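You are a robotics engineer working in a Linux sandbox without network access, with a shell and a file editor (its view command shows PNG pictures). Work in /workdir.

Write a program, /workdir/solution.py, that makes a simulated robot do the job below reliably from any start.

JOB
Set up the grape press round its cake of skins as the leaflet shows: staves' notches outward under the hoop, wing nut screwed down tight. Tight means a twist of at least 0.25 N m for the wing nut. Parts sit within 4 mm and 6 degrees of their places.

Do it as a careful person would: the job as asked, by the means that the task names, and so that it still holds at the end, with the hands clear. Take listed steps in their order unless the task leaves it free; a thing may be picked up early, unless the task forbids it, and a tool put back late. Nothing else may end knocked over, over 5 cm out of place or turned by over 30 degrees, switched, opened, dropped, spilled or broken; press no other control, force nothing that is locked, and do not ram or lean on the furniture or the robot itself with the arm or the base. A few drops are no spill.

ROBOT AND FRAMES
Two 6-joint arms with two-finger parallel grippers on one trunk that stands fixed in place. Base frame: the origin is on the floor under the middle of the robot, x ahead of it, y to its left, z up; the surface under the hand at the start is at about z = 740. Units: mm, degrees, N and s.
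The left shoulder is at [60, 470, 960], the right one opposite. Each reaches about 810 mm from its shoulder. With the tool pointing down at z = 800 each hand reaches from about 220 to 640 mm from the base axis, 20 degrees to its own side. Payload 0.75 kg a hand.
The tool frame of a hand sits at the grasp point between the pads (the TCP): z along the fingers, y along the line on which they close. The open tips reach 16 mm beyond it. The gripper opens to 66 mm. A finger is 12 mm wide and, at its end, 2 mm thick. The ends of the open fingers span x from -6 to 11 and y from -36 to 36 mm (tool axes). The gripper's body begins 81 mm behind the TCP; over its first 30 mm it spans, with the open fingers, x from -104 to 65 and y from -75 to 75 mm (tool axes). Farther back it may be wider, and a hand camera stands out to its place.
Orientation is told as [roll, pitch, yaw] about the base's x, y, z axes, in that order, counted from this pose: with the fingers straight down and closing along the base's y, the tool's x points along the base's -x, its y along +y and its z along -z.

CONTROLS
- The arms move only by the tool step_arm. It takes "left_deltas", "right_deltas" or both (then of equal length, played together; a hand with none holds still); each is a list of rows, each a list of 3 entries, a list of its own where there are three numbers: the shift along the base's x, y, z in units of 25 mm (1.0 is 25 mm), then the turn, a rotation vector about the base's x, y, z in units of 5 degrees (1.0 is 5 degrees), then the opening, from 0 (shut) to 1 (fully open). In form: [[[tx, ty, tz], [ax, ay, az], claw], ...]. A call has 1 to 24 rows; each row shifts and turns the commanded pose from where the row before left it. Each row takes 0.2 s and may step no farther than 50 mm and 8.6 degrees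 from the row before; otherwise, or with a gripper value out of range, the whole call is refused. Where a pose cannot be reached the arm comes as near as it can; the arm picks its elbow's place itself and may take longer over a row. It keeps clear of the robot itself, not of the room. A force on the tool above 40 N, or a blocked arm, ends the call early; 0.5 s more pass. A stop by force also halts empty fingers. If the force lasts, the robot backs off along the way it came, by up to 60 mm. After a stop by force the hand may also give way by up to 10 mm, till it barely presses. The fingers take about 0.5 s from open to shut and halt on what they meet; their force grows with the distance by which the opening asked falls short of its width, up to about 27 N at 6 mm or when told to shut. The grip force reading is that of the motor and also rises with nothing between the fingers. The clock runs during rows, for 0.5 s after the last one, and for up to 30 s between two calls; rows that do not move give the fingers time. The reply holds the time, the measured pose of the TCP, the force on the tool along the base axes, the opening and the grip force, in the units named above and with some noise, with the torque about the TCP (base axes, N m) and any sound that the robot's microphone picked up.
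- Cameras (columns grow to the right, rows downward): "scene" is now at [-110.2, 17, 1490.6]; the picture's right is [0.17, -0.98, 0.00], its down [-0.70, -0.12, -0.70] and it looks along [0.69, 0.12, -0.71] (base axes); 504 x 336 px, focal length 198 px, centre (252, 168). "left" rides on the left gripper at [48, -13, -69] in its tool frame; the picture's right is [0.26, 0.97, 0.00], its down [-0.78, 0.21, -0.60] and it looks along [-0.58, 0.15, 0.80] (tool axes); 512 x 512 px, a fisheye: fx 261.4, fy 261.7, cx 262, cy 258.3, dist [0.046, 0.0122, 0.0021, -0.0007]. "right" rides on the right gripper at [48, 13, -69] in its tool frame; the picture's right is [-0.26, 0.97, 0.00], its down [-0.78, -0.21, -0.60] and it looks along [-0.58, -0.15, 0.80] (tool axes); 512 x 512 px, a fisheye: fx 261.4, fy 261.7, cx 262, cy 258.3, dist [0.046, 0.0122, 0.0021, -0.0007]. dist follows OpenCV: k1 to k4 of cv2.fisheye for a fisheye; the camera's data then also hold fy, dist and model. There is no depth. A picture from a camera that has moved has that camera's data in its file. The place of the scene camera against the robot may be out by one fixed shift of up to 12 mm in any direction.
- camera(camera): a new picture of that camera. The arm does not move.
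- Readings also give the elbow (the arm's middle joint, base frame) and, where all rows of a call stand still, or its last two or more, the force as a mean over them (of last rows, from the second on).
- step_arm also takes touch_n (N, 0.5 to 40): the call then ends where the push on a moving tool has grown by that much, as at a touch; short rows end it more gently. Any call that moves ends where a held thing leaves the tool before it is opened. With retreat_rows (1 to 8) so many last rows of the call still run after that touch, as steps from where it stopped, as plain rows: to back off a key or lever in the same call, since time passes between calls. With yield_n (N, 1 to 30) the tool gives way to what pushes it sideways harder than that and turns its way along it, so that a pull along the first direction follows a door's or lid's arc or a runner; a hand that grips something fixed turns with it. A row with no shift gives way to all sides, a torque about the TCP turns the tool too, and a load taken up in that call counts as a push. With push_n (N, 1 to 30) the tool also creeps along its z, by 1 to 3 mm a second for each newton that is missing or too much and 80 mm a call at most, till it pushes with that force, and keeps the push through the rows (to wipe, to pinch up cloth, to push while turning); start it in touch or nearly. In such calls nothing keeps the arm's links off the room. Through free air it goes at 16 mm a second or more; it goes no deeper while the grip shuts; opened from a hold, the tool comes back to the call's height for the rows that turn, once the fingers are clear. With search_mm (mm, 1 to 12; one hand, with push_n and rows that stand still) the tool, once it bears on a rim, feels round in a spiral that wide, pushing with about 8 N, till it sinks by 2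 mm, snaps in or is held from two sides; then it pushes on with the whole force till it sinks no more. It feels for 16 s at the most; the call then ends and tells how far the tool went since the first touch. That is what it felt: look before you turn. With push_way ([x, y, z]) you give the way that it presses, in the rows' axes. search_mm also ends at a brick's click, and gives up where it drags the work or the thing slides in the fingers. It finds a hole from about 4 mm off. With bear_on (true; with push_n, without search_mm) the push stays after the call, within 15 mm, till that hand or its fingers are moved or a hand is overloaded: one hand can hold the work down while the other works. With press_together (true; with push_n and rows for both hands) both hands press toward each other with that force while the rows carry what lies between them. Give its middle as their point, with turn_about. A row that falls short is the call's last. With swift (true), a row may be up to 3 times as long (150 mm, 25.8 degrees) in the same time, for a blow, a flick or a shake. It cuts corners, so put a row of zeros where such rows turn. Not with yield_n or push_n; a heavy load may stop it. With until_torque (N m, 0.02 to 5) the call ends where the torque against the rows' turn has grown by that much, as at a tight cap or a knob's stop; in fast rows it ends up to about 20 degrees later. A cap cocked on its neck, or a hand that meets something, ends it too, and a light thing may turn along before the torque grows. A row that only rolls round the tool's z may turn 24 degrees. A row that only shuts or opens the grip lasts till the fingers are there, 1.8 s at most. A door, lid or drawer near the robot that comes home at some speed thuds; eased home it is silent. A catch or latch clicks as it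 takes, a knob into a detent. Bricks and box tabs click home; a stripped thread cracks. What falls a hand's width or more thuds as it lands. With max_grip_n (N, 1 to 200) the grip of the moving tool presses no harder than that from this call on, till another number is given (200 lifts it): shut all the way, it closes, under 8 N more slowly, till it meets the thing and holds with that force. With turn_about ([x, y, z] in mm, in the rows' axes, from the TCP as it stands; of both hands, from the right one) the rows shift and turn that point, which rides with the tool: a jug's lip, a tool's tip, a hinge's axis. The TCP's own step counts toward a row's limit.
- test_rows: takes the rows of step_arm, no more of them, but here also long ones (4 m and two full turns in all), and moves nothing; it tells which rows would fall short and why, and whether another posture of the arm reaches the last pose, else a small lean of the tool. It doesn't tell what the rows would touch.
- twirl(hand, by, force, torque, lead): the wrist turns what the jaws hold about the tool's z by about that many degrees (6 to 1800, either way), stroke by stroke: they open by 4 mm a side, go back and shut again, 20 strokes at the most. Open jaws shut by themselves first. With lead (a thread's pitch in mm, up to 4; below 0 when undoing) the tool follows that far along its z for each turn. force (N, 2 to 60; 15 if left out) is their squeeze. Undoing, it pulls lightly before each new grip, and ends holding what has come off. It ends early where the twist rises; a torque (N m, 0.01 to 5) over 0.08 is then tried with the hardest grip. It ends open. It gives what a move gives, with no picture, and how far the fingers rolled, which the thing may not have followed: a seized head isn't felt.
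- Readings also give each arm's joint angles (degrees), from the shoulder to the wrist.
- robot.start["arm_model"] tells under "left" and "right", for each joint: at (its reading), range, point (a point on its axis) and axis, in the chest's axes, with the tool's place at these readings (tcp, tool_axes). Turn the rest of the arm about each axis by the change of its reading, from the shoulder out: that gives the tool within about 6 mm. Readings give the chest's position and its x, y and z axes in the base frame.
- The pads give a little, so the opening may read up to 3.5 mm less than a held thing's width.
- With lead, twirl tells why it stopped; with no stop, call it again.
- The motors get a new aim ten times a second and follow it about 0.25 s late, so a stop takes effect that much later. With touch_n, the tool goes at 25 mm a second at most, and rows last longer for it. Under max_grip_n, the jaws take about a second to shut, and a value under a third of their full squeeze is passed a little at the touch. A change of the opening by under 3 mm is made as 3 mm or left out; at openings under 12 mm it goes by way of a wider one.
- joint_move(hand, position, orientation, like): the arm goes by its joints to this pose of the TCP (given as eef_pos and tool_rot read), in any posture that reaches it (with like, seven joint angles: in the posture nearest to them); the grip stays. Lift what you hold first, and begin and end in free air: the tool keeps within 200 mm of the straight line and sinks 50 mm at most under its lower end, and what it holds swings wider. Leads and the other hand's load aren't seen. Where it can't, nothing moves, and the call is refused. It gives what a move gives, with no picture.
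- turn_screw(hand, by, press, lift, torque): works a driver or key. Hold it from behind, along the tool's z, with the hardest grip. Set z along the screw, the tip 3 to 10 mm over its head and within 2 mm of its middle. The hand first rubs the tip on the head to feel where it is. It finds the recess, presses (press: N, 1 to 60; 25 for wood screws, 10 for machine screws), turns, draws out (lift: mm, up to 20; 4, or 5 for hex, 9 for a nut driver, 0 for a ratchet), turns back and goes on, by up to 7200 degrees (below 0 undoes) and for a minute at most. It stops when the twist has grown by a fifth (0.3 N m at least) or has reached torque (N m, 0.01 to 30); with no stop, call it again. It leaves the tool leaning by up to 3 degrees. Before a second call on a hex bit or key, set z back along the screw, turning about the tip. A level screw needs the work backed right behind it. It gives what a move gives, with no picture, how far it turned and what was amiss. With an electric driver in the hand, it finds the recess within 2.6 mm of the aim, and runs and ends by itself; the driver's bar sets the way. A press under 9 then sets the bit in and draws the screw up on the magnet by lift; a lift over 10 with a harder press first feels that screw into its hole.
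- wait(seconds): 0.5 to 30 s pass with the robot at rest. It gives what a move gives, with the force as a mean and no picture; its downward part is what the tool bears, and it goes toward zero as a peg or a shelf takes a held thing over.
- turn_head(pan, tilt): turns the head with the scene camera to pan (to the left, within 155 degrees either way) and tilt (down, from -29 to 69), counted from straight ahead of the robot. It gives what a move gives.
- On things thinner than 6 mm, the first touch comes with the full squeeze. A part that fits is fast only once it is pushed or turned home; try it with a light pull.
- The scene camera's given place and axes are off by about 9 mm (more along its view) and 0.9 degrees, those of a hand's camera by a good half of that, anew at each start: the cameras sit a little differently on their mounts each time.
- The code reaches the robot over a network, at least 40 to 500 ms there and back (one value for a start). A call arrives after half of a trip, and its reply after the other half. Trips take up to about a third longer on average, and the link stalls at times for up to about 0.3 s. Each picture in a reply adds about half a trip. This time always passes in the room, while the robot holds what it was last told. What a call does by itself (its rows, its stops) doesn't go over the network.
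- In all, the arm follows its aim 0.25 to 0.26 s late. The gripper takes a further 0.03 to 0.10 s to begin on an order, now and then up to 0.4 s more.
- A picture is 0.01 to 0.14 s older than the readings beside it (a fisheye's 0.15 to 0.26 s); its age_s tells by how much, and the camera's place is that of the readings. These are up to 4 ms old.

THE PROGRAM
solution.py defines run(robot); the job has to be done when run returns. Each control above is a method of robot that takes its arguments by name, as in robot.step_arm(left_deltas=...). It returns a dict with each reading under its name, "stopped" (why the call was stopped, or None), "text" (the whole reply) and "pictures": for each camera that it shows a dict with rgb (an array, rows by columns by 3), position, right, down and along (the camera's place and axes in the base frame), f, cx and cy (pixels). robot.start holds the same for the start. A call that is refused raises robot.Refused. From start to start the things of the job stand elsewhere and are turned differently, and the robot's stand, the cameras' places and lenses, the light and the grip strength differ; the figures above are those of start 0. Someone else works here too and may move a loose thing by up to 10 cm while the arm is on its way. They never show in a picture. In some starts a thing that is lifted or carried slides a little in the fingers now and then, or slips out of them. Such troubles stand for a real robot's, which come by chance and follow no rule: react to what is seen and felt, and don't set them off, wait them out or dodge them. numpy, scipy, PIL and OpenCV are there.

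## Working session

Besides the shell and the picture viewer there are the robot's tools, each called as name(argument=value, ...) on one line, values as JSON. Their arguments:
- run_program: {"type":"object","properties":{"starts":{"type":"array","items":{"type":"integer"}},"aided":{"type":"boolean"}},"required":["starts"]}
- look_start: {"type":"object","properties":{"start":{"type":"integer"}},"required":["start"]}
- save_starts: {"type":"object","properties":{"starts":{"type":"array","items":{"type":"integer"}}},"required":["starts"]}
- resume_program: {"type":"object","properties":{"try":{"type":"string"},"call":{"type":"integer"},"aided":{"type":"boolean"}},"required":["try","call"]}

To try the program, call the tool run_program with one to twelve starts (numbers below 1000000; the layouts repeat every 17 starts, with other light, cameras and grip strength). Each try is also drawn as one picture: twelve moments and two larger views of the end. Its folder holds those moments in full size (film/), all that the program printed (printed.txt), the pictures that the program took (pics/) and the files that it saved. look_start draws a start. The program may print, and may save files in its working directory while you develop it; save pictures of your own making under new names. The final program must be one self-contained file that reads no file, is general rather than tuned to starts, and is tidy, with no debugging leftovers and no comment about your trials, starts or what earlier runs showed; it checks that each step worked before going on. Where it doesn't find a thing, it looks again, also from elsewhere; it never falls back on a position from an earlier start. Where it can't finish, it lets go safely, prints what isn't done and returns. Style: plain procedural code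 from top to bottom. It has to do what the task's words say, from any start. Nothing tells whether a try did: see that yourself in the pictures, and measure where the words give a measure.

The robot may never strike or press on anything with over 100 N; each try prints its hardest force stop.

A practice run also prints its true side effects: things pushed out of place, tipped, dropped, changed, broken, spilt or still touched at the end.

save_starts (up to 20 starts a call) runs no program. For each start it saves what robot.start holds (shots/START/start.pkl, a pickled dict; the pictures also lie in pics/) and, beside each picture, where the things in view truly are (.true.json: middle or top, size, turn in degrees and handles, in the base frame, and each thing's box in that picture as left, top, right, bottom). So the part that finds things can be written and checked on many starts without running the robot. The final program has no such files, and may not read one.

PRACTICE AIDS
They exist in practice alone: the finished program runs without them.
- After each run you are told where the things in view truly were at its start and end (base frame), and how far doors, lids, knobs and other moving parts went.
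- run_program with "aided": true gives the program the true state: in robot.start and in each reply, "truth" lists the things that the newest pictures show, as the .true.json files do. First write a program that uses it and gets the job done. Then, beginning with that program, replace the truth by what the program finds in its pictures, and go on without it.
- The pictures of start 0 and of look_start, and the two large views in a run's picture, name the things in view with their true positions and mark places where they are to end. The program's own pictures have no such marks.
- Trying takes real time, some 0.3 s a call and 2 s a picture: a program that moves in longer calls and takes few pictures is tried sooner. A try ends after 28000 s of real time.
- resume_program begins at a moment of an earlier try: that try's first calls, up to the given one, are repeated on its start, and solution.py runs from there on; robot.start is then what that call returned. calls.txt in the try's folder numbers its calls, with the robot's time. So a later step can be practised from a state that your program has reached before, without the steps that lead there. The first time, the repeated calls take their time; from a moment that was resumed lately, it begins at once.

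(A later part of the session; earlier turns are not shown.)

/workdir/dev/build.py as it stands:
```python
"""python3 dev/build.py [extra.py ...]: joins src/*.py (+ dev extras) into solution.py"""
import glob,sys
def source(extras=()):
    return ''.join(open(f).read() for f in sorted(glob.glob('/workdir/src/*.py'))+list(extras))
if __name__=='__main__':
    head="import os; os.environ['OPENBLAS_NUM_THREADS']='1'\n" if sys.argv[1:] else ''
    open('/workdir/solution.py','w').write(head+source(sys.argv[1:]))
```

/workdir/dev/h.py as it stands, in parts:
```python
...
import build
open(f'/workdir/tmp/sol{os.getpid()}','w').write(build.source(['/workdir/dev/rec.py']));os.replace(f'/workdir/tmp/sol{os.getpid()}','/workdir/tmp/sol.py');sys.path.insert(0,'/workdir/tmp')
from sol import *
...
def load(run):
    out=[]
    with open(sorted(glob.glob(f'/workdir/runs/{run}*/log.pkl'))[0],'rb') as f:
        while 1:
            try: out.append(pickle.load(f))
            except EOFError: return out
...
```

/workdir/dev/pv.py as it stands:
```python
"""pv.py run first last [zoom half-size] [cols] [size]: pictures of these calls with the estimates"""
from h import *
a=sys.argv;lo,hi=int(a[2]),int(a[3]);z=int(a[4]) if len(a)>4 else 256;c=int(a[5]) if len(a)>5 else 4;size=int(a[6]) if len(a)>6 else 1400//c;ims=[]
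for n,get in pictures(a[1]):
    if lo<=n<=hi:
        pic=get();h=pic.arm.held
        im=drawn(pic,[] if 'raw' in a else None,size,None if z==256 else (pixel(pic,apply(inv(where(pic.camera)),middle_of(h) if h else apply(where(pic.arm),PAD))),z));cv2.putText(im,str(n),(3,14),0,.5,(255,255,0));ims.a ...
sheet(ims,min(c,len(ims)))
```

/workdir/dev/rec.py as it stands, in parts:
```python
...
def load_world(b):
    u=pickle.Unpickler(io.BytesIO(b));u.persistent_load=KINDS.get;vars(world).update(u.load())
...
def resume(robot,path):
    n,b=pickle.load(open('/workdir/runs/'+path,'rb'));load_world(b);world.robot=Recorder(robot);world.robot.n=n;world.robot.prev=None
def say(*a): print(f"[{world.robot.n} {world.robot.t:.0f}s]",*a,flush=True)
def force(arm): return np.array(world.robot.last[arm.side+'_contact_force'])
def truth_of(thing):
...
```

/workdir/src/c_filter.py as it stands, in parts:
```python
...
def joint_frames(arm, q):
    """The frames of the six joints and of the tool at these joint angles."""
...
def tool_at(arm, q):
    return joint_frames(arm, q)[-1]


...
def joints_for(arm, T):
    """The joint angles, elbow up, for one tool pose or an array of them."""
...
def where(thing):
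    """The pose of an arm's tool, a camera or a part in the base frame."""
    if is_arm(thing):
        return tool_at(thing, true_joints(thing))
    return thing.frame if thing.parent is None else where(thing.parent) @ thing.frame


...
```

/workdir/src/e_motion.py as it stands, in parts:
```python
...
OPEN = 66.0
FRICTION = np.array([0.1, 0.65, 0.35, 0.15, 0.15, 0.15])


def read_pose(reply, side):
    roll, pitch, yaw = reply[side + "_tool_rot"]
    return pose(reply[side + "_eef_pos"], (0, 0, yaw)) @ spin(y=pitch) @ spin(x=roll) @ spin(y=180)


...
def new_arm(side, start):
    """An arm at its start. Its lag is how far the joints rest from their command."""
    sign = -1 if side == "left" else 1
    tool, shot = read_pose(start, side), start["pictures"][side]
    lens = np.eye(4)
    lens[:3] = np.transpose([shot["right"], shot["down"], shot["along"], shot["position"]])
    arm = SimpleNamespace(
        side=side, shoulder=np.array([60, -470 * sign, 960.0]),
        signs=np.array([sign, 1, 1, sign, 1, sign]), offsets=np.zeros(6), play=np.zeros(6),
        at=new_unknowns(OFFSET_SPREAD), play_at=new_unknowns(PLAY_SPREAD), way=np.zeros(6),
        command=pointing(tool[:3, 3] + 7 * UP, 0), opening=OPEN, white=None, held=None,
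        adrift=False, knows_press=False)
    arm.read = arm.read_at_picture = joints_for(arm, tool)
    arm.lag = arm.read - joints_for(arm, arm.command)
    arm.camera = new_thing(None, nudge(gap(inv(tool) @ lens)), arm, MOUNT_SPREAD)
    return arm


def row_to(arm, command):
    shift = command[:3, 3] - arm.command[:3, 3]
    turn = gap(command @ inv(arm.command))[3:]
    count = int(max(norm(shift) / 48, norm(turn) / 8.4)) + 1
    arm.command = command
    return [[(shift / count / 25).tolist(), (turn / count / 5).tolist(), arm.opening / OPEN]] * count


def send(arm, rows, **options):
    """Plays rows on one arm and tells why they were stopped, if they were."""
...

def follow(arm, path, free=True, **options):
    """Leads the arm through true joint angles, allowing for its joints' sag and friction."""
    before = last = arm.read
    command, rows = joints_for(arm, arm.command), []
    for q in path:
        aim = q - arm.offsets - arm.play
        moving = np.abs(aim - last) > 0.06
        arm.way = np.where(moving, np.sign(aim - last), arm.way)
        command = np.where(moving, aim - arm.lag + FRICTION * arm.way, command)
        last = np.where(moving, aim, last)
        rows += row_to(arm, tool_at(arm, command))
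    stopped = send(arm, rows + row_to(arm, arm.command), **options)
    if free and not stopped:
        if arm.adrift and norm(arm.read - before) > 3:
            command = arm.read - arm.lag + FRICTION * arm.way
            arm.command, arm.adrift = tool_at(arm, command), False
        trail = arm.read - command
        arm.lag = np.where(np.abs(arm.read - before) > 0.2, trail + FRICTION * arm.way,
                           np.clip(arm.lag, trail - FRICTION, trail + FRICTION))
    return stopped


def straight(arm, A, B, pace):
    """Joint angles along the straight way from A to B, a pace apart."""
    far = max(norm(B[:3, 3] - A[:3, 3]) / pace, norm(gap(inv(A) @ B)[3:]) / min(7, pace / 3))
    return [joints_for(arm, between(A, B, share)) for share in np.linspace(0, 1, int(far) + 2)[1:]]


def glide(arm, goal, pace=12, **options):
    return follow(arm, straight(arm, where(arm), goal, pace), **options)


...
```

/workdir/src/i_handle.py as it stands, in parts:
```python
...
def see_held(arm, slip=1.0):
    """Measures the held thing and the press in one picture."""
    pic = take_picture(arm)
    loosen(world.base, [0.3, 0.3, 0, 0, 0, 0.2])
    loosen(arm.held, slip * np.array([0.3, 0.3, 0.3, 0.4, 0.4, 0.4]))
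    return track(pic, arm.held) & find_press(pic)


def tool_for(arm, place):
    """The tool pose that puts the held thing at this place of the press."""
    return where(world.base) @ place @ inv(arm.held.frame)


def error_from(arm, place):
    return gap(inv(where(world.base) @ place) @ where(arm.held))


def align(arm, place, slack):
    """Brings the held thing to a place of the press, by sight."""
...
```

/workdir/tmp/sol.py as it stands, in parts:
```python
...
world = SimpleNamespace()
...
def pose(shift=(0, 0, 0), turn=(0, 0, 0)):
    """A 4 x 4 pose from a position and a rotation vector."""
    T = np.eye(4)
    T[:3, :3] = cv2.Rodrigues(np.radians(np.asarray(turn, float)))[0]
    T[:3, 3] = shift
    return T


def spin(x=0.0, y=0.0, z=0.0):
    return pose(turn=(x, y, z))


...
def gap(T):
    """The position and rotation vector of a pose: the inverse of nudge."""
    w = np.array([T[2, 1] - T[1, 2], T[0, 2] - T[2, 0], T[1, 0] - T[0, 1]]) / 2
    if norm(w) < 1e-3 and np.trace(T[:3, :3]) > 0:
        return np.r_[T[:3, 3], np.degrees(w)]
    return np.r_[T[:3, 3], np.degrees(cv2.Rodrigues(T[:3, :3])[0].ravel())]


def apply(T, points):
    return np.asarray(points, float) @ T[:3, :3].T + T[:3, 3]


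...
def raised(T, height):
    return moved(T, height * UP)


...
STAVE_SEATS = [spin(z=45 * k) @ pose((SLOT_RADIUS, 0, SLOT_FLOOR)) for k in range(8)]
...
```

```bash
cd /workdir; cat > dev/t4.py <<'E'
def cornered(seat,side,share,shift,height):
    corner=pose((6,19*side,0))
    return seat@pose((shift,shift*side,height))@corner@spin(x=-3.5*side*share,y=7*share)@inv(corner)
def lead(arm,places,pace,**o):
    tools=[where(arm)]+[tool_for(arm,p) for p in places]
    return follow(arm,[q for A,B in zip(tools,tools[1:]) for q in straight(arm,A,B,pace)],free=False,**o)
def run(robot):
    resume(robot,'017_start19/ck_s1.pkl');arm=world.arms[0];seat0=STAVE_SEATS[1];g0=arm.held.frame
    for side,dx,dy in [(1,0,0),(-1,0,0),(1,2,0),(1,-2,0),(1,0,2),(1,0,-2),(-1,2,0),(-1,-2,0),(-1,0,2),(-1,0,-2),(1,-2,-2),(-1,2,-2)]:
        seat=seat0@pose((dx,dy,0));P=lambda *a:cornered(seat,side,*a)
        ok=align(arm,P(1,-2,20),1.2);e0=error_from(arm,P(1,-2,20))[:3];out=[]
        for part in ([P(1,-2,11)],[P(1,3,10)],[P(0,2,6),P(0,0,2)]):
            lead(arm,part,1.5);out+=[error_from(arm,seat0)[:3],force(arm)]
        ok2=see_held(arm,3);say(side,dx,dy,int(ok),int(ok2),'z',np.array(out[::2])[:,2],'F',np.abs(out[1::2]).max(0),error_from(arm,seat0),gap(inv(g0)@arm.held.frame)[3:])
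        glide(arm,raised(where(arm),22-error_from(arm,seat0)[2]),3);see_held(arm,3)
E
python3 dev/build.py dev/rec.py dev/t4.py; python3 dev/pv.py 017 87 132 256 5 300
```

```text
(no output)
```

resume_program(try="017_start19", call=119, aided=true)

```text
start 19: the program ran to its end; ended at 403 s after 135 calls; force stops 0; side effects: press stave is still touched; picture: runs/018_start19/film.png
truly, at the start (base frame, mm): press base middle [367.0, -8.0, 840.0], turned -94.0 degrees; oak stave middle [545.0, 164.0, 791.0], turned -133.0 degrees; oak stave middle [364.0, 379.0, 791.0], turned 102.0 degrees; oak stave middle [529.0, 265.0, 791.0], turned -96.0 degrees; oak stave middle [452.0, 421.0, 791.0], turned 55.0 degrees; oak stave middle [223.0, -50.0, 791.0], turned 30.0 degrees; oak stave middle [425.0, 127.0, 791.0], turned 91.0 degrees; oak stave middle [456.0, 266.0, 791.0], turned -121.0 degrees; oak stave middle [445.0, 198.0, 791.0], turned 122.0 degrees; iron hoop middle [272.0, -273.0, 749.0], turned -86.0 degrees; half board middle [431.0, -173.0, 760.0], turned -83.0 degrees; dark block middle [536.0, -280.0, 752.0], turned -68.0 degrees; half board middle [451.0, -391.0, 760.0], turned 1.0 degrees; dark block middle [305.0, -527.0, 752.0], turned -48.0 degrees; pressure plate middle [559.0, -530.0, 750.0], turned 104.0 degrees; wing nut middle [538.0, -134.0, 757.0], turned -96.0 degrees
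truly, at the end (base frame, mm): press base middle [367.0, -8.0, 840.0], turned -94.0 degrees; oak stave middle [545.0, 164.0, 791.0], turned -133.0 degrees; oak stave middle [364.0, 379.0, 791.0], turned 102.0 degrees; oak stave middle [529.0, 265.0, 791.0], turned -96.0 degrees; oak stave middle [452.0, 421.0, 791.0], turned 55.0 degrees; oak stave middle [428.0, -13.0, 817.0], turned -4.0 degrees; oak stave middle [438.0, 46.0, 837.0], turned 50.0 degrees; oak stave middle [456.0, 266.0, 791.0], turned -121.0 degrees; oak stave middle [445.0, 198.0, 791.0], turned 122.0 degrees; iron hoop middle [272.0, -273.0, 749.0], turned -86.0 degrees; half board middle [431.0, -173.0, 760.0], turned -83.0 degrees; dark block middle [536.0, -280.0, 752.0], turned -68.0 degrees; half board middle [451.0, -391.0, 760.0], turned 1.0 degrees; dark block middle [305.0, -527.0, 752.0], turned -48.0 degrees; pressure plate middle [559.0, -530.0, 750.0], turned 104.0 degrees; wing nut middle [538.0, -134.0, 757.0], turned -96.0 degrees
[126 232s] 1 0 0 1 1 z [16.8 14.7 16. ] F [4.5 6.7 9.4] [ 0.7 -0.9 15.7  1.7  0.2  0.3] [ 3.1  0.1 -0.2]
[136 246s] -1 0 0 1 1 z [14.4 11.4  1.1] F [5.6 5.5 3.7] [ 0.1 -0.6  0.7  0.3  0.1  0.4] [3.7 0.1 0.1]
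[145 261s] 1 2 0 1 1 z [15.6 14.3  5.6] F [4.4 5.6 2.9] [ 0.2 -0.2  5.7 -0.2  0.   0.1] [ 3.8  0.4 -0.1]
[154 275s] 1 -2 0 1 1 z [17.2 17.2 17.2] F [ 3.7  5.2 11.7] [-3.  -5.8 17.4 -0.3 -0.2  0.2] [ 5.  -0.3 -0.1]
[163 288s] 1 0 2 1 1 z [17.1 13.9  5.8] F [5.4 5.1 2.9] [-0.2  1.2  5.3 -0.   0.3  0.2] [5.8 0.4 0.2]
[172 302s] 1 0 -2 1 1 z [16.7 14.6 16.4] F [ 4.9  7.1 11.2] [ 2.3 -4.3 17.2  0.6 -0.5  1.1] [ 7.  -0.6  0.7]
[186 319s] -1 2 0 1 0 z [14.9 10.3  0.8] F [5.  4.2 3.5] [ 0.7 -0.3  0.4  0.2 -0.5  0.3] [ 9.  -0.   0.1]
[195 333s] -1 -2 0 1 1 z [17.4 18.3 18.4] F [ 4.8  5.4 12.5] [-2.1 -5.8 18.2  0.6 -0.7 -0. ] [10.9 -0.5 -0.2]
[206 348s] -1 0 2 1 1 z [15.3 11.4  3. ] F [3.2 3.6 5.2] [1.1 3.7 2.5 0.1 0.4 0.8] [13.5  0.4  0.1]
[219 365s] -1 0 -2 1 1 z [16.6 18.5  7. ] F [5.4 4.5 3.8] [ 0.4 -1.1  6.3  1.7 -0.2  0.1] [14.2  0.2 -0. ]
[236 384s] 1 -2 -2 0 0 z [18.4 16.  14.1] F [3.5 4.5 3. ] [  4.5 -14.5  16.8  -2.7  -0.9   1.3] [15.   0.3 -0. ]
[252 400s] -1 2 -2 1 1 z [27.8 16.5  7. ] F [3.3 4.1 1.8] [19.3 -3.5  6.7  0.5 -7.1  3.5] [16.9 -1.9 -0.1]
```

```bash
cd /workdir; cat > dev/t4.py <<'E'
def run(robot):
    resume(robot,'017_start19/ck_s1.pkl');arm=world.arms[0];seat0=STAVE_SEATS[1];g0=arm.held.frame
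    for dx,dy in [(0,0),(1.5,0),(-1.5,0),(0,1.5),(0,-1.5),(1.5,1.5),(-1.5,-1.5),(-1,2)]:
        seat=seat0@pose((dx,dy,0))
        ok=align(arm,raised(seat,19),0.9);e0=error_from(arm,seat0)[:3];t0=world.robot.t
        r=send(arm,row_to(arm,arm.command)*3,push_n=4,search_mm=4,push_way=[0,0,-1]);tx=world.robot.last['text'];f=force(arm);e1=error_from(arm,seat0)[:3]
        ok2=see_held(arm,3);say(e0,'->',e1,error_from(arm,seat0),f,gap(inv(g0)@arm.held.frame)[3:],round(world.robot.t-t0,1),r,[l for l in tx.split('\n') if ':' not in l or len(l)>90])
        arm.command,arm.adrift=tool_at(arm,arm.read-arm.lag),True
        glide(arm,raised(where(arm),24-error_from(arm,seat0)[2]),3);see_held(arm,3)
E
python3 dev/build.py dev/rec.py dev/t4.py
```

```text
(no output)
```

resume_program(try="017_start19", call=119, aided=true)

```text
start 19: the program ran to its end; ended at 425 s after 114 calls; force stops 0; side effects: press stave is still touched; picture: runs/019_start19/film.png
truly, at the start (base frame, mm): press base middle [367.0, -8.0, 840.0], turned -94.0 degrees; oak stave middle [545.0, 164.0, 791.0], turned -133.0 degrees; oak stave middle [364.0, 379.0, 791.0], turned 102.0 degrees; oak stave middle [529.0, 265.0, 791.0], turned -96.0 degrees; oak stave middle [452.0, 421.0, 791.0], turned 55.0 degrees; oak stave middle [223.0, -50.0, 791.0], turned 30.0 degrees; oak stave middle [425.0, 127.0, 791.0], turned 91.0 degrees; oak stave middle [456.0, 266.0, 791.0], turned -121.0 degrees; oak stave middle [445.0, 198.0, 791.0], turned 122.0 degrees; iron hoop middle [272.0, -273.0, 749.0], turned -86.0 degrees; half board middle [431.0, -173.0, 760.0], turned -83.0 degrees; dark block middle [536.0, -280.0, 752.0], turned -68.0 degrees; half board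 middle [451.0, -391.0, 760.0], turned 1.0 degrees; dark block middle [305.0, -527.0, 752.0], turned -48.0 degrees; pressure plate middle [559.0, -530.0, 750.0], turned 104.0 degrees; wing nut middle [538.0, -134.0, 757.0], turned -96.0 degrees
truly, at the end (base frame, mm): press base middle [365.0, -5.0, 840.0], turned -92.0 degrees; oak stave middle [545.0, 164.0, 791.0], turned -133.0 degrees; oak stave middle [364.0, 379.0, 791.0], turned 102.0 degrees; oak stave middle [529.0, 265.0, 791.0], turned -96.0 degrees; oak stave middle [452.0, 421.0, 791.0], turned 55.0 degrees; oak stave middle [426.0, -7.0, 817.0], turned -1.0 degrees; oak stave middle [411.0, 29.0, 833.0], turned 45.0 degrees; oak stave middle [456.0, 266.0, 791.0], turned -121.0 degrees; oak stave middle [445.0, 198.0, 791.0], turned 122.0 degrees; iron hoop middle [272.0, -273.0, 749.0], turned -86.0 degrees; half board middle [431.0, -173.0, 760.0], turned -83.0 degrees; dark block middle [536.0, -280.0, 752.0], turned -68.0 degrees; half board middle [451.0, -391.0, 760.0], turned 1.0 degrees; dark block middle [305.0, -527.0, 752.0], turned -48.0 degrees; pressure plate middle [559.0, -530.0, 750.0], turned 104.0 degrees; wing nut middle [538.0, -134.0, 757.0], turned -96.0 degrees
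[123 238s] [-0.6  0.1 19.4] -> [-0.8 -6.7  1.9] [ 1.1 -3.4  2.  -0.5 -3.3 -0.6] [-2.9  3.8  4.9] [ 1.8 -1.4 -0.7] 15.3 stopped in row 3 (left hand): it sank and bears again, or is held from two sides; the commanded pose is now the measured one ['stopped in row 3 (left hand): it sank and bears again, or is held from two sides; the commanded pose is now the measured one']
[133 262s] [ 1.9 -0.3 19.2] -> [-0.1 -5.6 14.5] [ 0.5 -8.1 14.2 -3.4  0.1  2. ] [ 3.  -2.5  3.7] [1.5 0.1 0.8] 18.5 None []
[159 287s] [-0.8 -0.1 18.7] -> [-0.1 -1.2  1. ] [-0.2 -0.4 -0.1 -0.8  0.   0.4] [0.4 0.  1.1] [-2.6 -0.1  0.1] 5.7 stopped in row 3 (left hand): it sank and bears again, or is held from two sides; the commanded pose is now the measured one ['stopped in row 3 (left hand): it sank and bears again, or is held from two sides; the commanded pose is now the measured one']
[166 311s] [ 0.4  1.3 19.4] -> [-1.6  2.   1.4] [-0.2  0.5  0.8 -2.4 -1.2  0.2] [-2.3  2.9  4.9] [-4.6 -0.8  0.4] 19.0 None []
[174 335s] [-0.6 -1.3 20.4] -> [-1.3 -1.  14.8] [-0.3 -3.3 15.3 -1.7 -0.9  0.9] [2.4 0.4 5.9] [-8.8 -0.7  1. ] 17.8 None []
[186 361s] [ 1.   2.1 18.7] -> [ 0.2 -6.2 15.8] [ 2.1 -8.  16.7 -3.6 -1.3  1.1] [ 4.2 -1.5  3.8] [-13.4  -1.4   0.6] 18.6 None []
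[205 386s] [-1.9 -1.1 18.5] -> [  5.2 -10.   16.9] [  4.5 -10.7  16.8  -0.6   0.7  -0.8] [-4.3  5.2  6.1] [-13.7   0.2   0. ] 10.8 None []
[231 423s] [-1.2  2.7 18.3] -> [ -1.9 -12.7  16.7] [-0.5 -9.9 17.1 -0.7 -0.8  1.6] [ 4.4 -0.8  6.9] [-14.8  -1.    0.3] 18.5 None []
```

View /workdir/tmp/a.png

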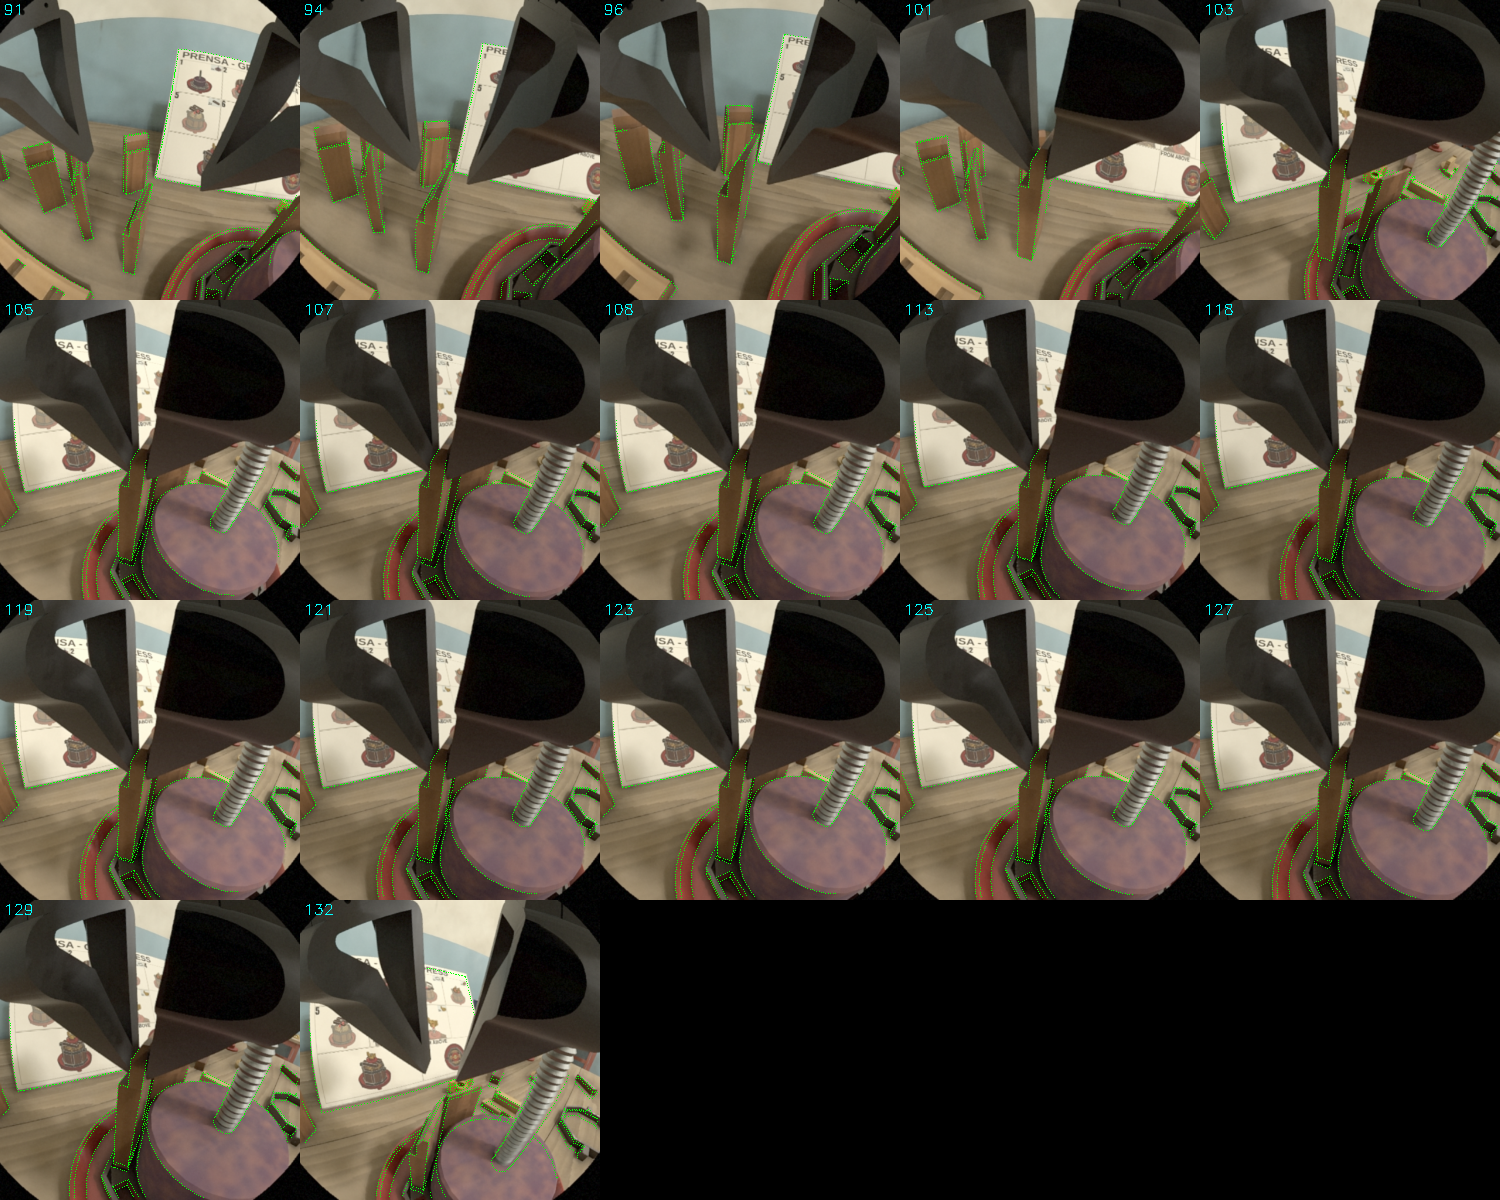

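```bash
cd /workdir; cat > dev/j0.py <<'E'
from h import *
np.set_printoptions(precision=2,suppress=True,linewidth=200,formatter={'float':lambda x:f'{x:5.2f}'})
L=load('017');load_world(pickle.load(open('runs/015_start19/ck_a.pkl','rb'))[1]);arm=world.arms[0];C=arm.command;pc=joints_for(arm,C);pr=arm.read;n=46
for name,k,r in L[1:]:
    if name=='world': continue
    n+=1
    if name=='step_arm' and 'left_deltas' in k:
        for s,t,c in k['left_deltas']:
            p=C[:3,3]+np.array(s)*25;C=pose(turn=np.array(t)*5)@C;C[:3,3]=p
        c=joints_for(arm,C);R=read_pose(r,'left');q=joints_for(arm,R)
        if 104<n<120 or 150<n<182: print(n,len(k['left_deltas']),'dc',c-pc,'dq',q-pr,'trail',q-c,'xyz',(R-C)[:3,3])
        pc,pr=c,q
print(L[-3][2]['text'] if 'text' in L[-3][2] else '')
E
python3 dev/j0.py
```

```text
106 2 dc [ 0.12  0.08  0.09 -1.14 -0.28  1.46] dq [ 0.12  0.16  0.12 -1.40 -0.44  1.72] trail [-0.26  0.24  0.31  0.96 -0.13 -1.25] xyz [-0.39  1.74 -4.13]
109 2 dc [ 0.38  0.60  0.40 -0.13 -0.79  0.53] dq [ 0.43  0.55  0.37 -0.66 -0.79  0.96] trail [-0.21  0.19  0.27  0.42 -0.13 -0.82] xyz [ 0.11  1.84 -3.36]
110 2 dc [ 0.00 -0.00  0.00  0.83 -0.00 -0.72] dq [ 0.03  0.23 -0.00  0.26  0.25 -0.01] trail [-0.18  0.42  0.27 -0.15  0.12 -0.11] xyz [ 0.10  3.13 -6.00]
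111 2 dc [-0.26 -1.56  0.00  0.27 -0.25 -0.41] dq [-0.09 -0.05 -0.05  0.93 -0.14 -1.14] trail [-0.01  1.94  0.22  0.50  0.23 -0.83] xyz [-3.17  2.75 -20.63]
112 2 dc [-0.00 -0.21 -0.00 -0.95 -0.11  1.02] dq [-0.01 -0.02  0.02 -0.60 -0.08  0.67] trail [-0.02  2.13  0.24  0.86  0.26 -1.18] xyz [-3.82  2.76 -22.79]
114 2 dc [-0.00 -0.17 -0.76  0.43  0.44 -0.48] dq [-0.05 -0.30 -0.23  0.31  0.21 -0.24] trail [-0.07  2.00  0.77  0.74  0.04 -0.94] xyz [-4.42  4.62 -24.66]
115 2 dc [-0.00  1.43  0.84 -0.48 -0.38  0.36] dq [-0.05  0.05  0.14 -0.36 -0.26 -0.07] trail [-0.12  0.62  0.08  0.85  0.16 -1.38] xyz [-1.32  1.09 -6.82]
116 2 dc [-0.00  0.08 -0.00  0.48  0.49  0.14] dq [-0.02  0.00  0.16  0.02  0.42  0.59] trail [-0.13  0.54  0.24  0.39  0.09 -0.92] xyz [-0.93  2.15 -6.91]
117 2 dc [ 0.14  0.08 -0.70  0.16 -0.54 -0.75] dq [ 0.06 -0.07  0.12 -0.24 -0.43 -0.01] trail [-0.21  0.39  1.06 -0.01  0.20 -0.18] xyz [-2.56  6.64 -10.95]
152 2 dc [ 0.48  1.12  0.00 -1.55 -0.99  2.06] dq [ 0.22  1.21 -0.26 -1.04 -0.42  1.22] trail [-0.21  0.20  0.54  0.72  0.39 -0.95] xyz [-1.04  5.53 -5.98]
153 2 dc [ 0.06 -1.39  0.95 -0.21 -0.27  0.54] dq [-0.02 -0.06  0.08 -0.20 -0.35  0.59] trail [-0.29  1.54 -0.34  0.73  0.31 -0.90] xyz [ 0.83  2.87 -13.02]
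154 2 dc [ 0.08  0.00  0.17 -0.00  0.38  0.00] dq [ 0.11 -0.00  0.63 -0.55 -0.13  0.56] trail [-0.27  1.54  0.12  0.18 -0.20 -0.34] xyz [ 0.47  3.17 -14.61]
155 2 dc [-0.00  0.00 -1.15  0.84  0.21 -0.91] dq [ 0.05 -0.04 -0.51  0.67  0.27 -1.10] trail [-0.22  1.50  0.76  0.02 -0.13 -0.53] xyz [-0.90  6.11 -17.71]
157 2 dc [-0.00 -0.18  0.92 -0.92 -0.41  1.26] dq [ 0.02 -0.02  0.11 -0.68 -0.10  1.52] trail [-0.20  1.66 -0.05  0.26  0.18 -0.27] xyz [ 0.30  3.34 -14.94]
158 2 dc [ 0.00 -0.12  0.11  0.36  0.00 -0.85] dq [-0.01 -0.04  0.03  0.16 -0.06 -0.42] trail [-0.21  1.74 -0.13  0.06  0.12  0.16] xyz [ 0.89  2.85 -14.90]
159 2 dc [ 0.00 -0.08  0.08 -0.30 -0.00 -0.13] dq [-0.02 -0.08  0.12  0.01 -0.24 -0.85] trail [-0.23  1.75 -0.08  0.37 -0.12 -0.56] xyz [ 0.24  2.41 -15.68]
160 2 dc [-0.00  0.00 -0.00 -0.10  0.58  1.02] dq [ 0.15  0.05  0.12 -0.56  0.45  1.74] trail [-0.08  1.80  0.04 -0.10 -0.25  0.16] xyz [-0.31  1.71 -16.02]
162 2 dc [-0.22  0.00 -0.73  1.19 -0.55 -1.62] dq [-0.02 -0.06  0.04  1.00 -0.34 -1.54] trail [ 0.12  1.74  0.81 -0.29 -0.04  0.24] xyz [-3.00  5.08 -19.62]
163 2 dc [-0.20  0.00 -0.24 -0.41  0.39  0.52] dq [-0.15 -0.03 -0.58  0.00  0.38 -0.15] trail [ 0.17  1.70  0.48  0.12 -0.05 -0.43] xyz [-3.35  3.07 -18.11]
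164 2 dc [ 0.00  1.28  1.04 -0.11 -0.59  0.37] dq [-0.05 -0.00  0.84 -0.33 -0.62  0.88] trail [ 0.11  0.42  0.28 -0.11 -0.07  0.08] xyz [-1.51  1.02 -5.08]
165 2 dc [-0.00  0.08 -1.20  0.52  0.62 -0.81] dq [-0.02 -0.01 -0.94  0.70  0.71 -1.40] trail [ 0.09  0.33  0.54  0.07  0.01 -0.51] xyz [-2.18  2.62 -6.06]
167 2 dc [ 0.00  0.12  1.12 -0.83 -0.66  1.19] dq [-0.01  0.02  0.41 -0.48 -0.41  1.02] trail [ 0.08  0.22 -0.17  0.42  0.25 -0.68] xyz [-1.07 -0.05 -1.72]
168 2 dc [ 0.00  0.10  0.00 -0.00  0.00 -0.43] dq [-0.01 -0.04  0.13 -0.07 -0.13  0.01] trail [ 0.07  0.08 -0.04  0.35  0.12 -0.24] xyz [-1.11  0.03 -1.10]
169 2 dc [-0.00  0.14 -0.69 -0.00  0.36 -0.14] dq [-0.02  0.10 -0.03 -0.03  0.02 -0.10] trail [ 0.05  0.05  0.62  0.32 -0.22 -0.21] xyz [-2.54  2.16 -4.41]
172 2 dc [ 0.16  0.40  0.89 -0.59 -0.57  1.01] dq [ 0.01  0.66  0.00 -0.44 -0.04  0.66] trail [-0.10  0.31 -0.27  0.47  0.31 -0.56] xyz [ 0.35  0.76 -2.06]
174 2 dc [ 0.12  0.35  0.26 -0.90 -0.24  1.03] dq [ 0.07  0.29  0.06 -0.26 -0.23  0.50] trail [-0.15  0.25 -0.47  1.11  0.33 -1.08] xyz [-0.01  0.19 -1.44]
176 2 dc [-0.03  0.31  0.06 -0.12 -0.30  0.16] dq [ 0.04  0.28  0.17 -0.46 -0.26  0.60] trail [-0.07  0.22 -0.36  0.77  0.36 -0.65] xyz [-0.11  0.31 -1.18]
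178 2 dc [ 0.05  0.56  0.16 -0.63 -0.35  0.88] dq [ 0.06  0.41  0.30 -0.53 -0.43  0.80] trail [-0.05  0.07 -0.22  0.88  0.29 -0.73] xyz [-0.64  0.55 -0.78]
180 2 dc [ 0.09  0.47  0.24 -0.69 -0.34  0.92] dq [ 0.25  0.48  0.34 -1.42 -0.25  1.31] trail [ 0.11  0.08 -0.12  0.15  0.38 -0.34] xyz [-0.64  0.27 -0.24]
time: 280.1
left_eef_pos: [366.9, 51.2, 899.7]
left_tool_rot: [-1.6, -39.5, -3.3]
left_contact_force: [0.3, -0.8, -3.1]
left_ft_torque: [-0.08, -0.04, -0.08]
left_grip_width: 16.8
left_gripper_force: 0.1
left_joint angles: [66.0, 25.9, 0.0, 94.2, -47.2, 48.7, 90.8]
left_elbow: [134.9, 301.0, 1204.0]
right_eef_pos: [248.2, -445.5, 1097.2]
right_tool_rot: [-1.2, -2.3, -2.4]
right_contact_force: [-0.1, 0.8, 0.4]
right_ft_torque: [0.02, -0.03, 0.02]
right_grip_width: 16.8
right_gripper_force: 0.1
right_joint angles: [9.1, -32.8, 0.0, 112.8, -1.6, 98.1, 11.3]
right_elbow: [-51.1, -487.8, 1244.1]
left joints allow a turn about the tool's z of: [260.0, -80.0]
chest position: [-0.1, -0.2, 960.2]
chest axes: [[1.0, 0.0, 0.0], [0.0, 1.0, 0.0], [0.0, 0.0, 1.0]]
head pan, tilt: [-3.1, 48.9]
```

```bash
cd /workdir; cat > dev/j1.py <<'E'
from h import *
np.set_printoptions(precision=2,suppress=True,linewidth=200)
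L=load('018');load_world(pickle.load(open('runs/017_start19/ck_s1.pkl','rb'))[1]);arm=world.arms[0];C=arm.command;X=[];Y=[];W=[]
for name,k,r in L[1:]:
    if name=='step_arm' and 'left_deltas' in k:
        for s,t,c in k['left_deltas']:
            p=C[:3,3]+np.array(s)*25;C=pose(turn=np.array(t)*5)@C;C[:3,3]=p
        c=joints_for(arm,C);R=read_pose(r,'left');q=joints_for(arm,R);F=np.array(r['left_contact_force']);M=np.array(r['left_ft_torque'])
        fr=joint_frames(arm,q);tau=[s*(f[:3,a]@(M+np.cross(R[:3,3]-f[:3,3],F)/1000)) for f,a,s in zip(fr,(2,1,1,2,1,2),arm.signs)]
        X.append(q-c);Y.append(tau);W.append((r['left_grip_width'],r['right_grip_width']))
X=np.array(X);Y=np.array(Y)
for j in range(6):
    a=np.polyfit(Y[:,j],X[:,j],1);print(j,'deg/Nm',a,'resid',np.std(X[:,j]-np.polyval(a,Y[:,j])).round(2),'tau sd',Y[:,j].std().round(2))
res=np.array([X[:,j]-np.polyval(np.polyfit(Y[:,j],X[:,j],1),Y[:,j]) for j in range(6)]).T
print([np.corrcoef(res[k:,3],res[:-k,3])[0,1].round(2) for k in (1,2,3,5)],np.corrcoef(res.T))
print([(r['left_grip_width'],r['right_grip_width']) for n,k,r in load('017')[1:70] if n=='step_arm'])
E
python3 dev/j1.py
```

```text
0 deg/Nm [-3.49  2.09] resid 4.66 tau sd 0.42
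1 deg/Nm [ 0.31 -0.28] resid 3.82 tau sd 1.6
2 deg/Nm [0.94 1.42] resid 4.47 tau sd 1.14
3 deg/Nm [141.29 -12.63] resid 34.71 tau sd 0.07
4 deg/Nm [-5.25 -4.  ] resid 11.83 tau sd 0.5
5 deg/Nm [-234.37    8.81] resid 32.17 tau sd 0.05
[np.float64(0.13), np.float64(0.38), np.float64(0.36), np.float64(0.33)] [[ 1.   -0.86  0.77 -0.56 -0.88  0.45]
 [-0.86  1.   -0.94  0.46  0.92 -0.41]
 [ 0.77 -0.94  1.   -0.35 -0.89  0.28]
 [-0.56  0.46 -0.35  1.    0.51 -0.96]
 [-0.88  0.92 -0.89  0.51  1.   -0.44]
 [ 0.45 -0.41  0.28 -0.96 -0.44  1.  ]]
[(66.1, 66.1), (66.1, 66.1), (66.1, 66.1), (66.1, 29.0), (66.1, 29.0), (66.1, 29.0), (66.1, 29.0), (66.1, 5.8), (66.1, 5.8), (66.1, 5.8), (66.1, 5.8), (66.1, 5.8), (66.1, 5.8), (66.1, 5.8), (66.1, 5.8), (66.1, 5.8), (66.1, 5.8), (66.1, 5.8), (66.1, 5.8), (66.1, 5.8), (66.1, 5.8), (66.1, 5.8)]
```

```bash
cd /workdir; cat >> dev/j1.py <<'E'
S=[(i,r['stopped'],r['text'][:150]) for i,r in enumerate(r for n,k,r in L[1:] if n=='step_arm') if r['stopped'] or 'reach' in r['text']]
print(S[:3]);print(np.abs(X).max(1).round())
m=np.arange(len(X))<np.argmax(np.abs(X).max(1)>6)
for j in range(6):
    a=np.polyfit(Y[m,j],X[m,j],1);print(j,'deg/Nm',a,'resid',np.std(X[m,j]-np.polyval(a,Y[m,j])).round(2),'tau sd',Y[m,j].std().round(2))
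res=np.array([X[m,j]-np.polyval(np.polyfit(Y[m,j],X[m,j],1),Y[m,j]) for j in range(6)]).T
print([np.corrcoef(res[k:,3],res[:-k,3])[0,1].round(2) for k in (1,2,3,5)])
E
python3 dev/j1.py | tail -12
```

```text
[(66.1, 66.1), (66.1, 66.1), (66.1, 66.1), (66.1, 29.0), (66.1, 29.0), (66.1, 29.0), (66.1, 29.0), (66.1, 5.8), (66.1, 5.8), (66.1, 5.8), (66.1, 5.8), (66.1, 5.8), (66.1, 5.8), (66.1, 5.8), (66.1, 5.8), (66.1, 5.8), (66.1, 5.8), (66.1, 5.8), (66.1, 5.8), (66.1, 5.8), (66.1, 5.8), (66.1, 5.8)]
[(70, None, 'time: 368.2\nleft_eef_pos: [411.3, 45.3, 887.9]\nleft_tool_rot: [-9.0, -47.2, -40.6]\nleft_contact_force: [3.3, -4.7, -3.4]\nleft_ft_torque: [0.05, 0.09, '), (71, None, 'time: 369.2\nleft_eef_pos: [411.5, 46.2, 889.0]\nleft_tool_rot: [-9.9, -47.3, -39.5]\nleft_contact_force: [4.3, -3.6, -3.3]\nleft_ft_torque: [0.06, 0.08, '), (72, None, 'time: 370.2\nleft_eef_pos: [412.6, 47.1, 889.3]\nleft_tool_rot: [-9.8, -47.5, -39.7]\nleft_contact_force: [3.0, -3.0, -3.4]\nleft_ft_torque: [0.02, -0.06,')]
[  2.   2.   1.   2.   1.   2.   1.   1.   1.   1.   1.   1.   2.   2.   2.   1.   2.   1.   2.   2.   1.   0.   1.   1.   2.   2.   1.   0.   2.   1.   2.   2.   2.   1.   2.   1.   2.   2.   1.
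   1.   1.   1.   1.   1.   2.   2.   2.   1.   1.   1.   1.   1.   2.   1.   1.   1.   1.   1.   1.   5.   3.   2.   2.   1.   2.   2.   1.   2.   2.   2.  44.  66.  71.  32.  28.  27.  34.  30.
  28. 218. 100.  70.  64.  59.  57.  58.  60.  60. 124. 125.]
0 deg/Nm [0.19 0.21] resid 0.22 tau sd 0.35
1 deg/Nm [0.38 0.75] resid 0.61 tau sd 1.74
2 deg/Nm [0.37 0.68] resid 0.33 tau sd 1.21
3 deg/Nm [ 1.5  -0.07] resid 0.9 tau sd 0.06
4 deg/Nm [-0.19 -0.09] resid 0.33 tau sd 0.54
5 deg/Nm [ 2.95 -0.08] resid 0.93 tau sd 0.04
[np.float64(0.34), np.float64(-0.12), np.float64(-0.09), np.float64(-0.08)]
```

```bash
cd /workdir; python3 - <<'E'
p='/workdir/src/e_motion.py';s=open(p).read()
s=s.replace('''FRICTION = np.array([0.1, 0.65, 0.35, 0.15, 0.15, 0.15])
''','''FRICTION = np.array([0.12, 0.72, 0.4, 0.15, 0.15, 0.15])
JITTER = np.array([0.1, 0.15, 0.22, 0.35, 0.25, 0.4])
''')
s=s.replace('''    arm.lag = arm.read - joints_for(arm, arm.command)
''','''    arm.lag, arm.friction = arm.read - joints_for(arm, arm.command), FRICTION
    arm.lag_cov = np.array([np.diag([1, (friction / 4) ** 2]) for friction in FRICTION])
''')
a=s.index('def follow(');b=s.index('def straight(')
s=s[:a]+'''def learn_lag(arm, trail, shift):
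    """Improves each joint's lag and friction from how far it trails its command."""
    surprise = trail - arm.lag + arm.friction * arm.way
    telling = (shift * arm.way > 0.15) | (surprise * arm.way < 0) | (np.abs(surprise) > 2 * arm.friction)
    slope = np.c_[np.ones(6), -arm.way]
    spread = np.einsum("jab,jb->ja", arm.lag_cov, slope)
    gain = telling[:, None] * spread / ((slope * spread).sum(1) + JITTER ** 2)[:, None]
    arm.lag, arm.friction = arm.lag + gain[:, 0] * surprise, arm.friction + gain[:, 1] * surprise
    arm.lag_cov = arm.lag_cov - gain[:, :, None] * spread[:, None]


def follow(arm, path, free=True, **options):
    """Leads the arm through true joint angles, allowing for its joints' sag and friction."""
    before = last = arm.read
    command, rows = joints_for(arm, arm.command), []
    for q in path:
        aim = q - arm.offsets - arm.play
        moving = np.abs(aim - last) > 0.06
        arm.way = np.where(moving, np.sign(aim - last), arm.way)
        command = np.where(moving, aim - arm.lag + arm.friction * arm.way, command)
        last = np.where(moving, aim, last)
        rows += row_to(arm, tool_at(arm, command))
    stopped = send(arm, rows + row_to(arm, arm.command), **options)
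    shift = arm.read - before
    arm.lag_cov[:, 0, 0] += (0.012 * norm(shift)) ** 2 + (JITTER / 4) ** 2
    if free and not stopped:
        if arm.adrift and norm(shift) > 3:
            command = arm.read - arm.lag + arm.friction * arm.way
            arm.command, arm.adrift = tool_at(arm, command), False
        learn_lag(arm, arm.read - command, shift)
    return stopped


'''+s[b:]
open(p,'w').write(s)
p='/workdir/dev/rec.py';s=open(p).read()
s=s.replace("world.robot.prev=None","world.robot.prev=None\n    for a in world.arms:\n        if not hasattr(a,'friction'): a.friction=FRICTION;a.lag_cov=np.array([np.diag([.1,(f/4)**2]) for f in FRICTION])")
open(p,'w').write(s)
E
python3 - <<'E'
import sys;sys.path.insert(0,'/workdir/dev')
from h import *
t=[r['text'] for n,k,r in load('018')[1:] if n=='step_arm' and 'reach' in r['text']][0];print([l for l in t.split('\n') if 'reach' in l or 'joint angles' in l])
E
cat > dev/t4.py <<'E'
def cornered(seat,side,share,out,along,height):
    corner=pose((6,19*side,0))
    return seat@pose((out,along*side,height))@corner@spin(x=-6*side*share,y=4*share)@inv(corner)
def lead(arm,places,pace,**o):
    tools=[where(arm)]+[tool_for(arm,p) for p in places]
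    return follow(arm,[q for A,B in zip(tools,tools[1:]) for q in straight(arm,A,B,pace)],free=False,**o)
def run(robot):
    resume(robot,'017_start19/ck_s1.pkl');arm=world.arms[0];seat0=STAVE_SEATS[1];g0=arm.held.frame
    for side,dx,dy in [(1,0,0),(-1,0,0),(1,1.5,0),(1,-1.5,0),(1,0,1.5),(1,0,-1.5),(-1,1.5,0),(-1,-1.5,0),(-1,0,1.5),(-1,0,-1.5),(1,-1,-1),(-1,1,-1)]:
        seat=seat0@pose((dx,dy,0));P=lambda *a:cornered(seat,side,*a)
        ok=align(arm,P(1,-2,-6,22),1.8);out=[]
        for part in ([P(1,-2,-6,13),P(1,4,-6,11.5),P(1,-1,-5,11)],[P(1,1,3,10)],[P(0,0,2,6),P(0,0,0,2)]):
            lead(arm,part,1.5);out+=[apply(inv(where(world.base)@seat0)@where(arm.held),(6,19*side,0))-(6,19*side,0),force(arm)]
        ok2=see_held(arm,3);say(side,dx,dy,int(ok),int(ok2),*out[::2],'F',np.abs(out[1::2]).max(0),error_from(arm,seat0)[:3],gap(inv(g0)@arm.held.frame)[3].round(1))
        glide(arm,raised(where(arm),26-error_from(arm,seat0)[2]),3);see_held(arm,3)
    say(arm.friction*100)
E
python3 dev/build.py dev/rec.py dev/t4.py
```

```text
['left_joint angles: [49.5, 23.0, 0.0, 106.6, 42.2, 3.6, -36.1]', "left hand out of reach, approached as far as the arm can: row 3 (row 3: the arm can't take that pose from this posture; short by 4.0 mm and 2.0 degrees)", 'right_joint angles: [9.1, -32.8, 0.0, 112.8, -1.6, 98.1, 11.3]']
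```

resume_program(try="017_start19", call=119, aided=true)

```text
start 19: the program ran to its end; ended at 403 s after 107 calls; force stops 0; side effects: press stave is still touched; picture: runs/020_start19/film.png
truly, at the start (base frame, mm): press base middle [367.0, -8.0, 840.0], turned -94.0 degrees; oak stave middle [545.0, 164.0, 791.0], turned -133.0 degrees; oak stave middle [364.0, 379.0, 791.0], turned 102.0 degrees; oak stave middle [529.0, 265.0, 791.0], turned -96.0 degrees; oak stave middle [452.0, 421.0, 791.0], turned 55.0 degrees; oak stave middle [223.0, -50.0, 791.0], turned 30.0 degrees; oak stave middle [425.0, 127.0, 791.0], turned 91.0 degrees; oak stave middle [456.0, 266.0, 791.0], turned -121.0 degrees; oak stave middle [445.0, 198.0, 791.0], turned 122.0 degrees; iron hoop middle [272.0, -273.0, 749.0], turned -86.0 degrees; half board middle [431.0, -173.0, 760.0], turned -83.0 degrees; dark block middle [536.0, -280.0, 752.0], turned -68.0 degrees; half board middle [451.0, -391.0, 760.0], turned 1.0 degrees; dark block middle [305.0, -527.0, 752.0], turned -48.0 degrees; pressure plate middle [559.0, -530.0, 750.0], turned 104.0 degrees; wing nut middle [538.0, -134.0, 757.0], turned -96.0 degrees
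truly, at the end (base frame, mm): press base middle [367.0, -8.0, 840.0], turned -94.0 degrees; oak stave middle [545.0, 164.0, 791.0], turned -133.0 degrees; oak stave middle [364.0, 379.0, 791.0], turned 102.0 degrees; oak stave middle [529.0, 265.0, 791.0], turned -96.0 degrees; oak stave middle [452.0, 421.0, 791.0], turned 55.0 degrees; oak stave middle [428.0, -13.0, 817.0], turned -4.0 degrees; oak stave middle [415.0, 30.0, 843.0], turned 41.0 degrees; oak stave middle [456.0, 266.0, 791.0], turned -121.0 degrees; oak stave middle [445.0, 198.0, 791.0], turned 122.0 degrees; iron hoop middle [272.0, -273.0, 749.0], turned -86.0 degrees; half board middle [431.0, -173.0, 760.0], turned -83.0 degrees; dark block middle [536.0, -280.0, 752.0], turned -68.0 degrees; half board middle [451.0, -391.0, 760.0], turned 1.0 degrees; dark block middle [305.0, -527.0, 752.0], turned -48.0 degrees; pressure plate middle [559.0, -530.0, 750.0], turned 104.0 degrees; wing nut middle [538.0, -134.0, 757.0], turned -96.0 degrees
[125 233s] 1 0 0 1 1 [ 0.9 -7.9 12.9] [-0.3 -0.4 11.4] [ 0.1 -1.   3.2] F [5.5 6.5 2.3] [ 0.2 -1.5  3.7] -0.3
[134 248s] -1 0 0 1 1 [-0.1  2.8 13.3] [ 0.3 -2.  10.9] [-0.2 -0.8  3.2] F [6.5 6.1 1. ] [-0.2 -0.3  2.1] 1.2
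[142 263s] 1 1.5 0 1 1 [ 1.2 -5.9 12.7] [ 1.1  1.1 11.6] [0.9 0.8 2.1] F [4.6 6.9 2.5] [ 0.2 -1.1  2.7] -0.5
[152 279s] 1 -1.5 0 1 1 [ 0.1 -6.7 12.7] [ 0.2  1.  11.8] [-0.6 -6.2 15.5] F [ 4.9  6.8 10.7] [-0.1 -1.6 16.3] 2.9
[160 293s] 1 0 1.5 1 1 [ 0.9 -3.7 12.7] [ 0.5  2.5 12.5] [ 0.2 -7.1 15.2] F [ 5.   6.6 12.5] [ 0.5 -1.8 15.9] 6.3
[168 308s] 1 0 -1.5 0 1 [-1.6 -9.4 15.4] [ 0.2 -1.6 13.8] [ 0.2 -2.2  3.6] F [5.3 5.4 6.8] [-0.2 -0.5  2.8] 8.0
[177 323s] -1 1.5 0 1 1 [ 0.4  3.3 12.6] [ 0.2 -2.5  9.2] [-0.3 -1.4  4.6] F [5.5 4.9 2.4] [ 0.3 -0.1  3.9] 9.4
[185 338s] -1 -1.5 0 1 1 [-0.4  3.1 12.9] [-0.7 -1.4  9.7] [-0.8 -1.2  3.2] F [4.7 6.2 1.5] [-0.2 -0.3  2.1] 9.4
[193 352s] -1 0 1.5 1 1 [ 0.4  4.1 13. ] [ 0.5 -0.9  8.9] [-0.  -1.3  4.6] F [4.9 5.7 2.7] [-0.4  0.4  3.4] 10.4
[201 366s] -1 0 -1.5 1 1 [ 0.5  2.5 12.5] [ 0.7 -2.6  8.7] [ 0.6 -3.2  4.5] F [4.8 4.6 1.8] [ 0.4 -2.2  4.3] 10.6
[212 384s] 1 -1 -1 0 1 [-0.1 -7.7 13.6] [ 0.4  1.8 13.4] [-1.8 -9.4 15.5] F [ 3.6  5.4 11.7] [-0.5 -9.3 16.3] 10.9
[224 400s] -1 1 -1 1 1 [-0.   2.8 12.6] [ 0.1 -3.  10. ] [ 0.5 -3.4  4.6] F [4.8 5.2 2. ] [ 0.4 -1.1  4. ] 12.1
[226 403s] [12.2 80.7 43.6 17.6 17.1 16.3]
```

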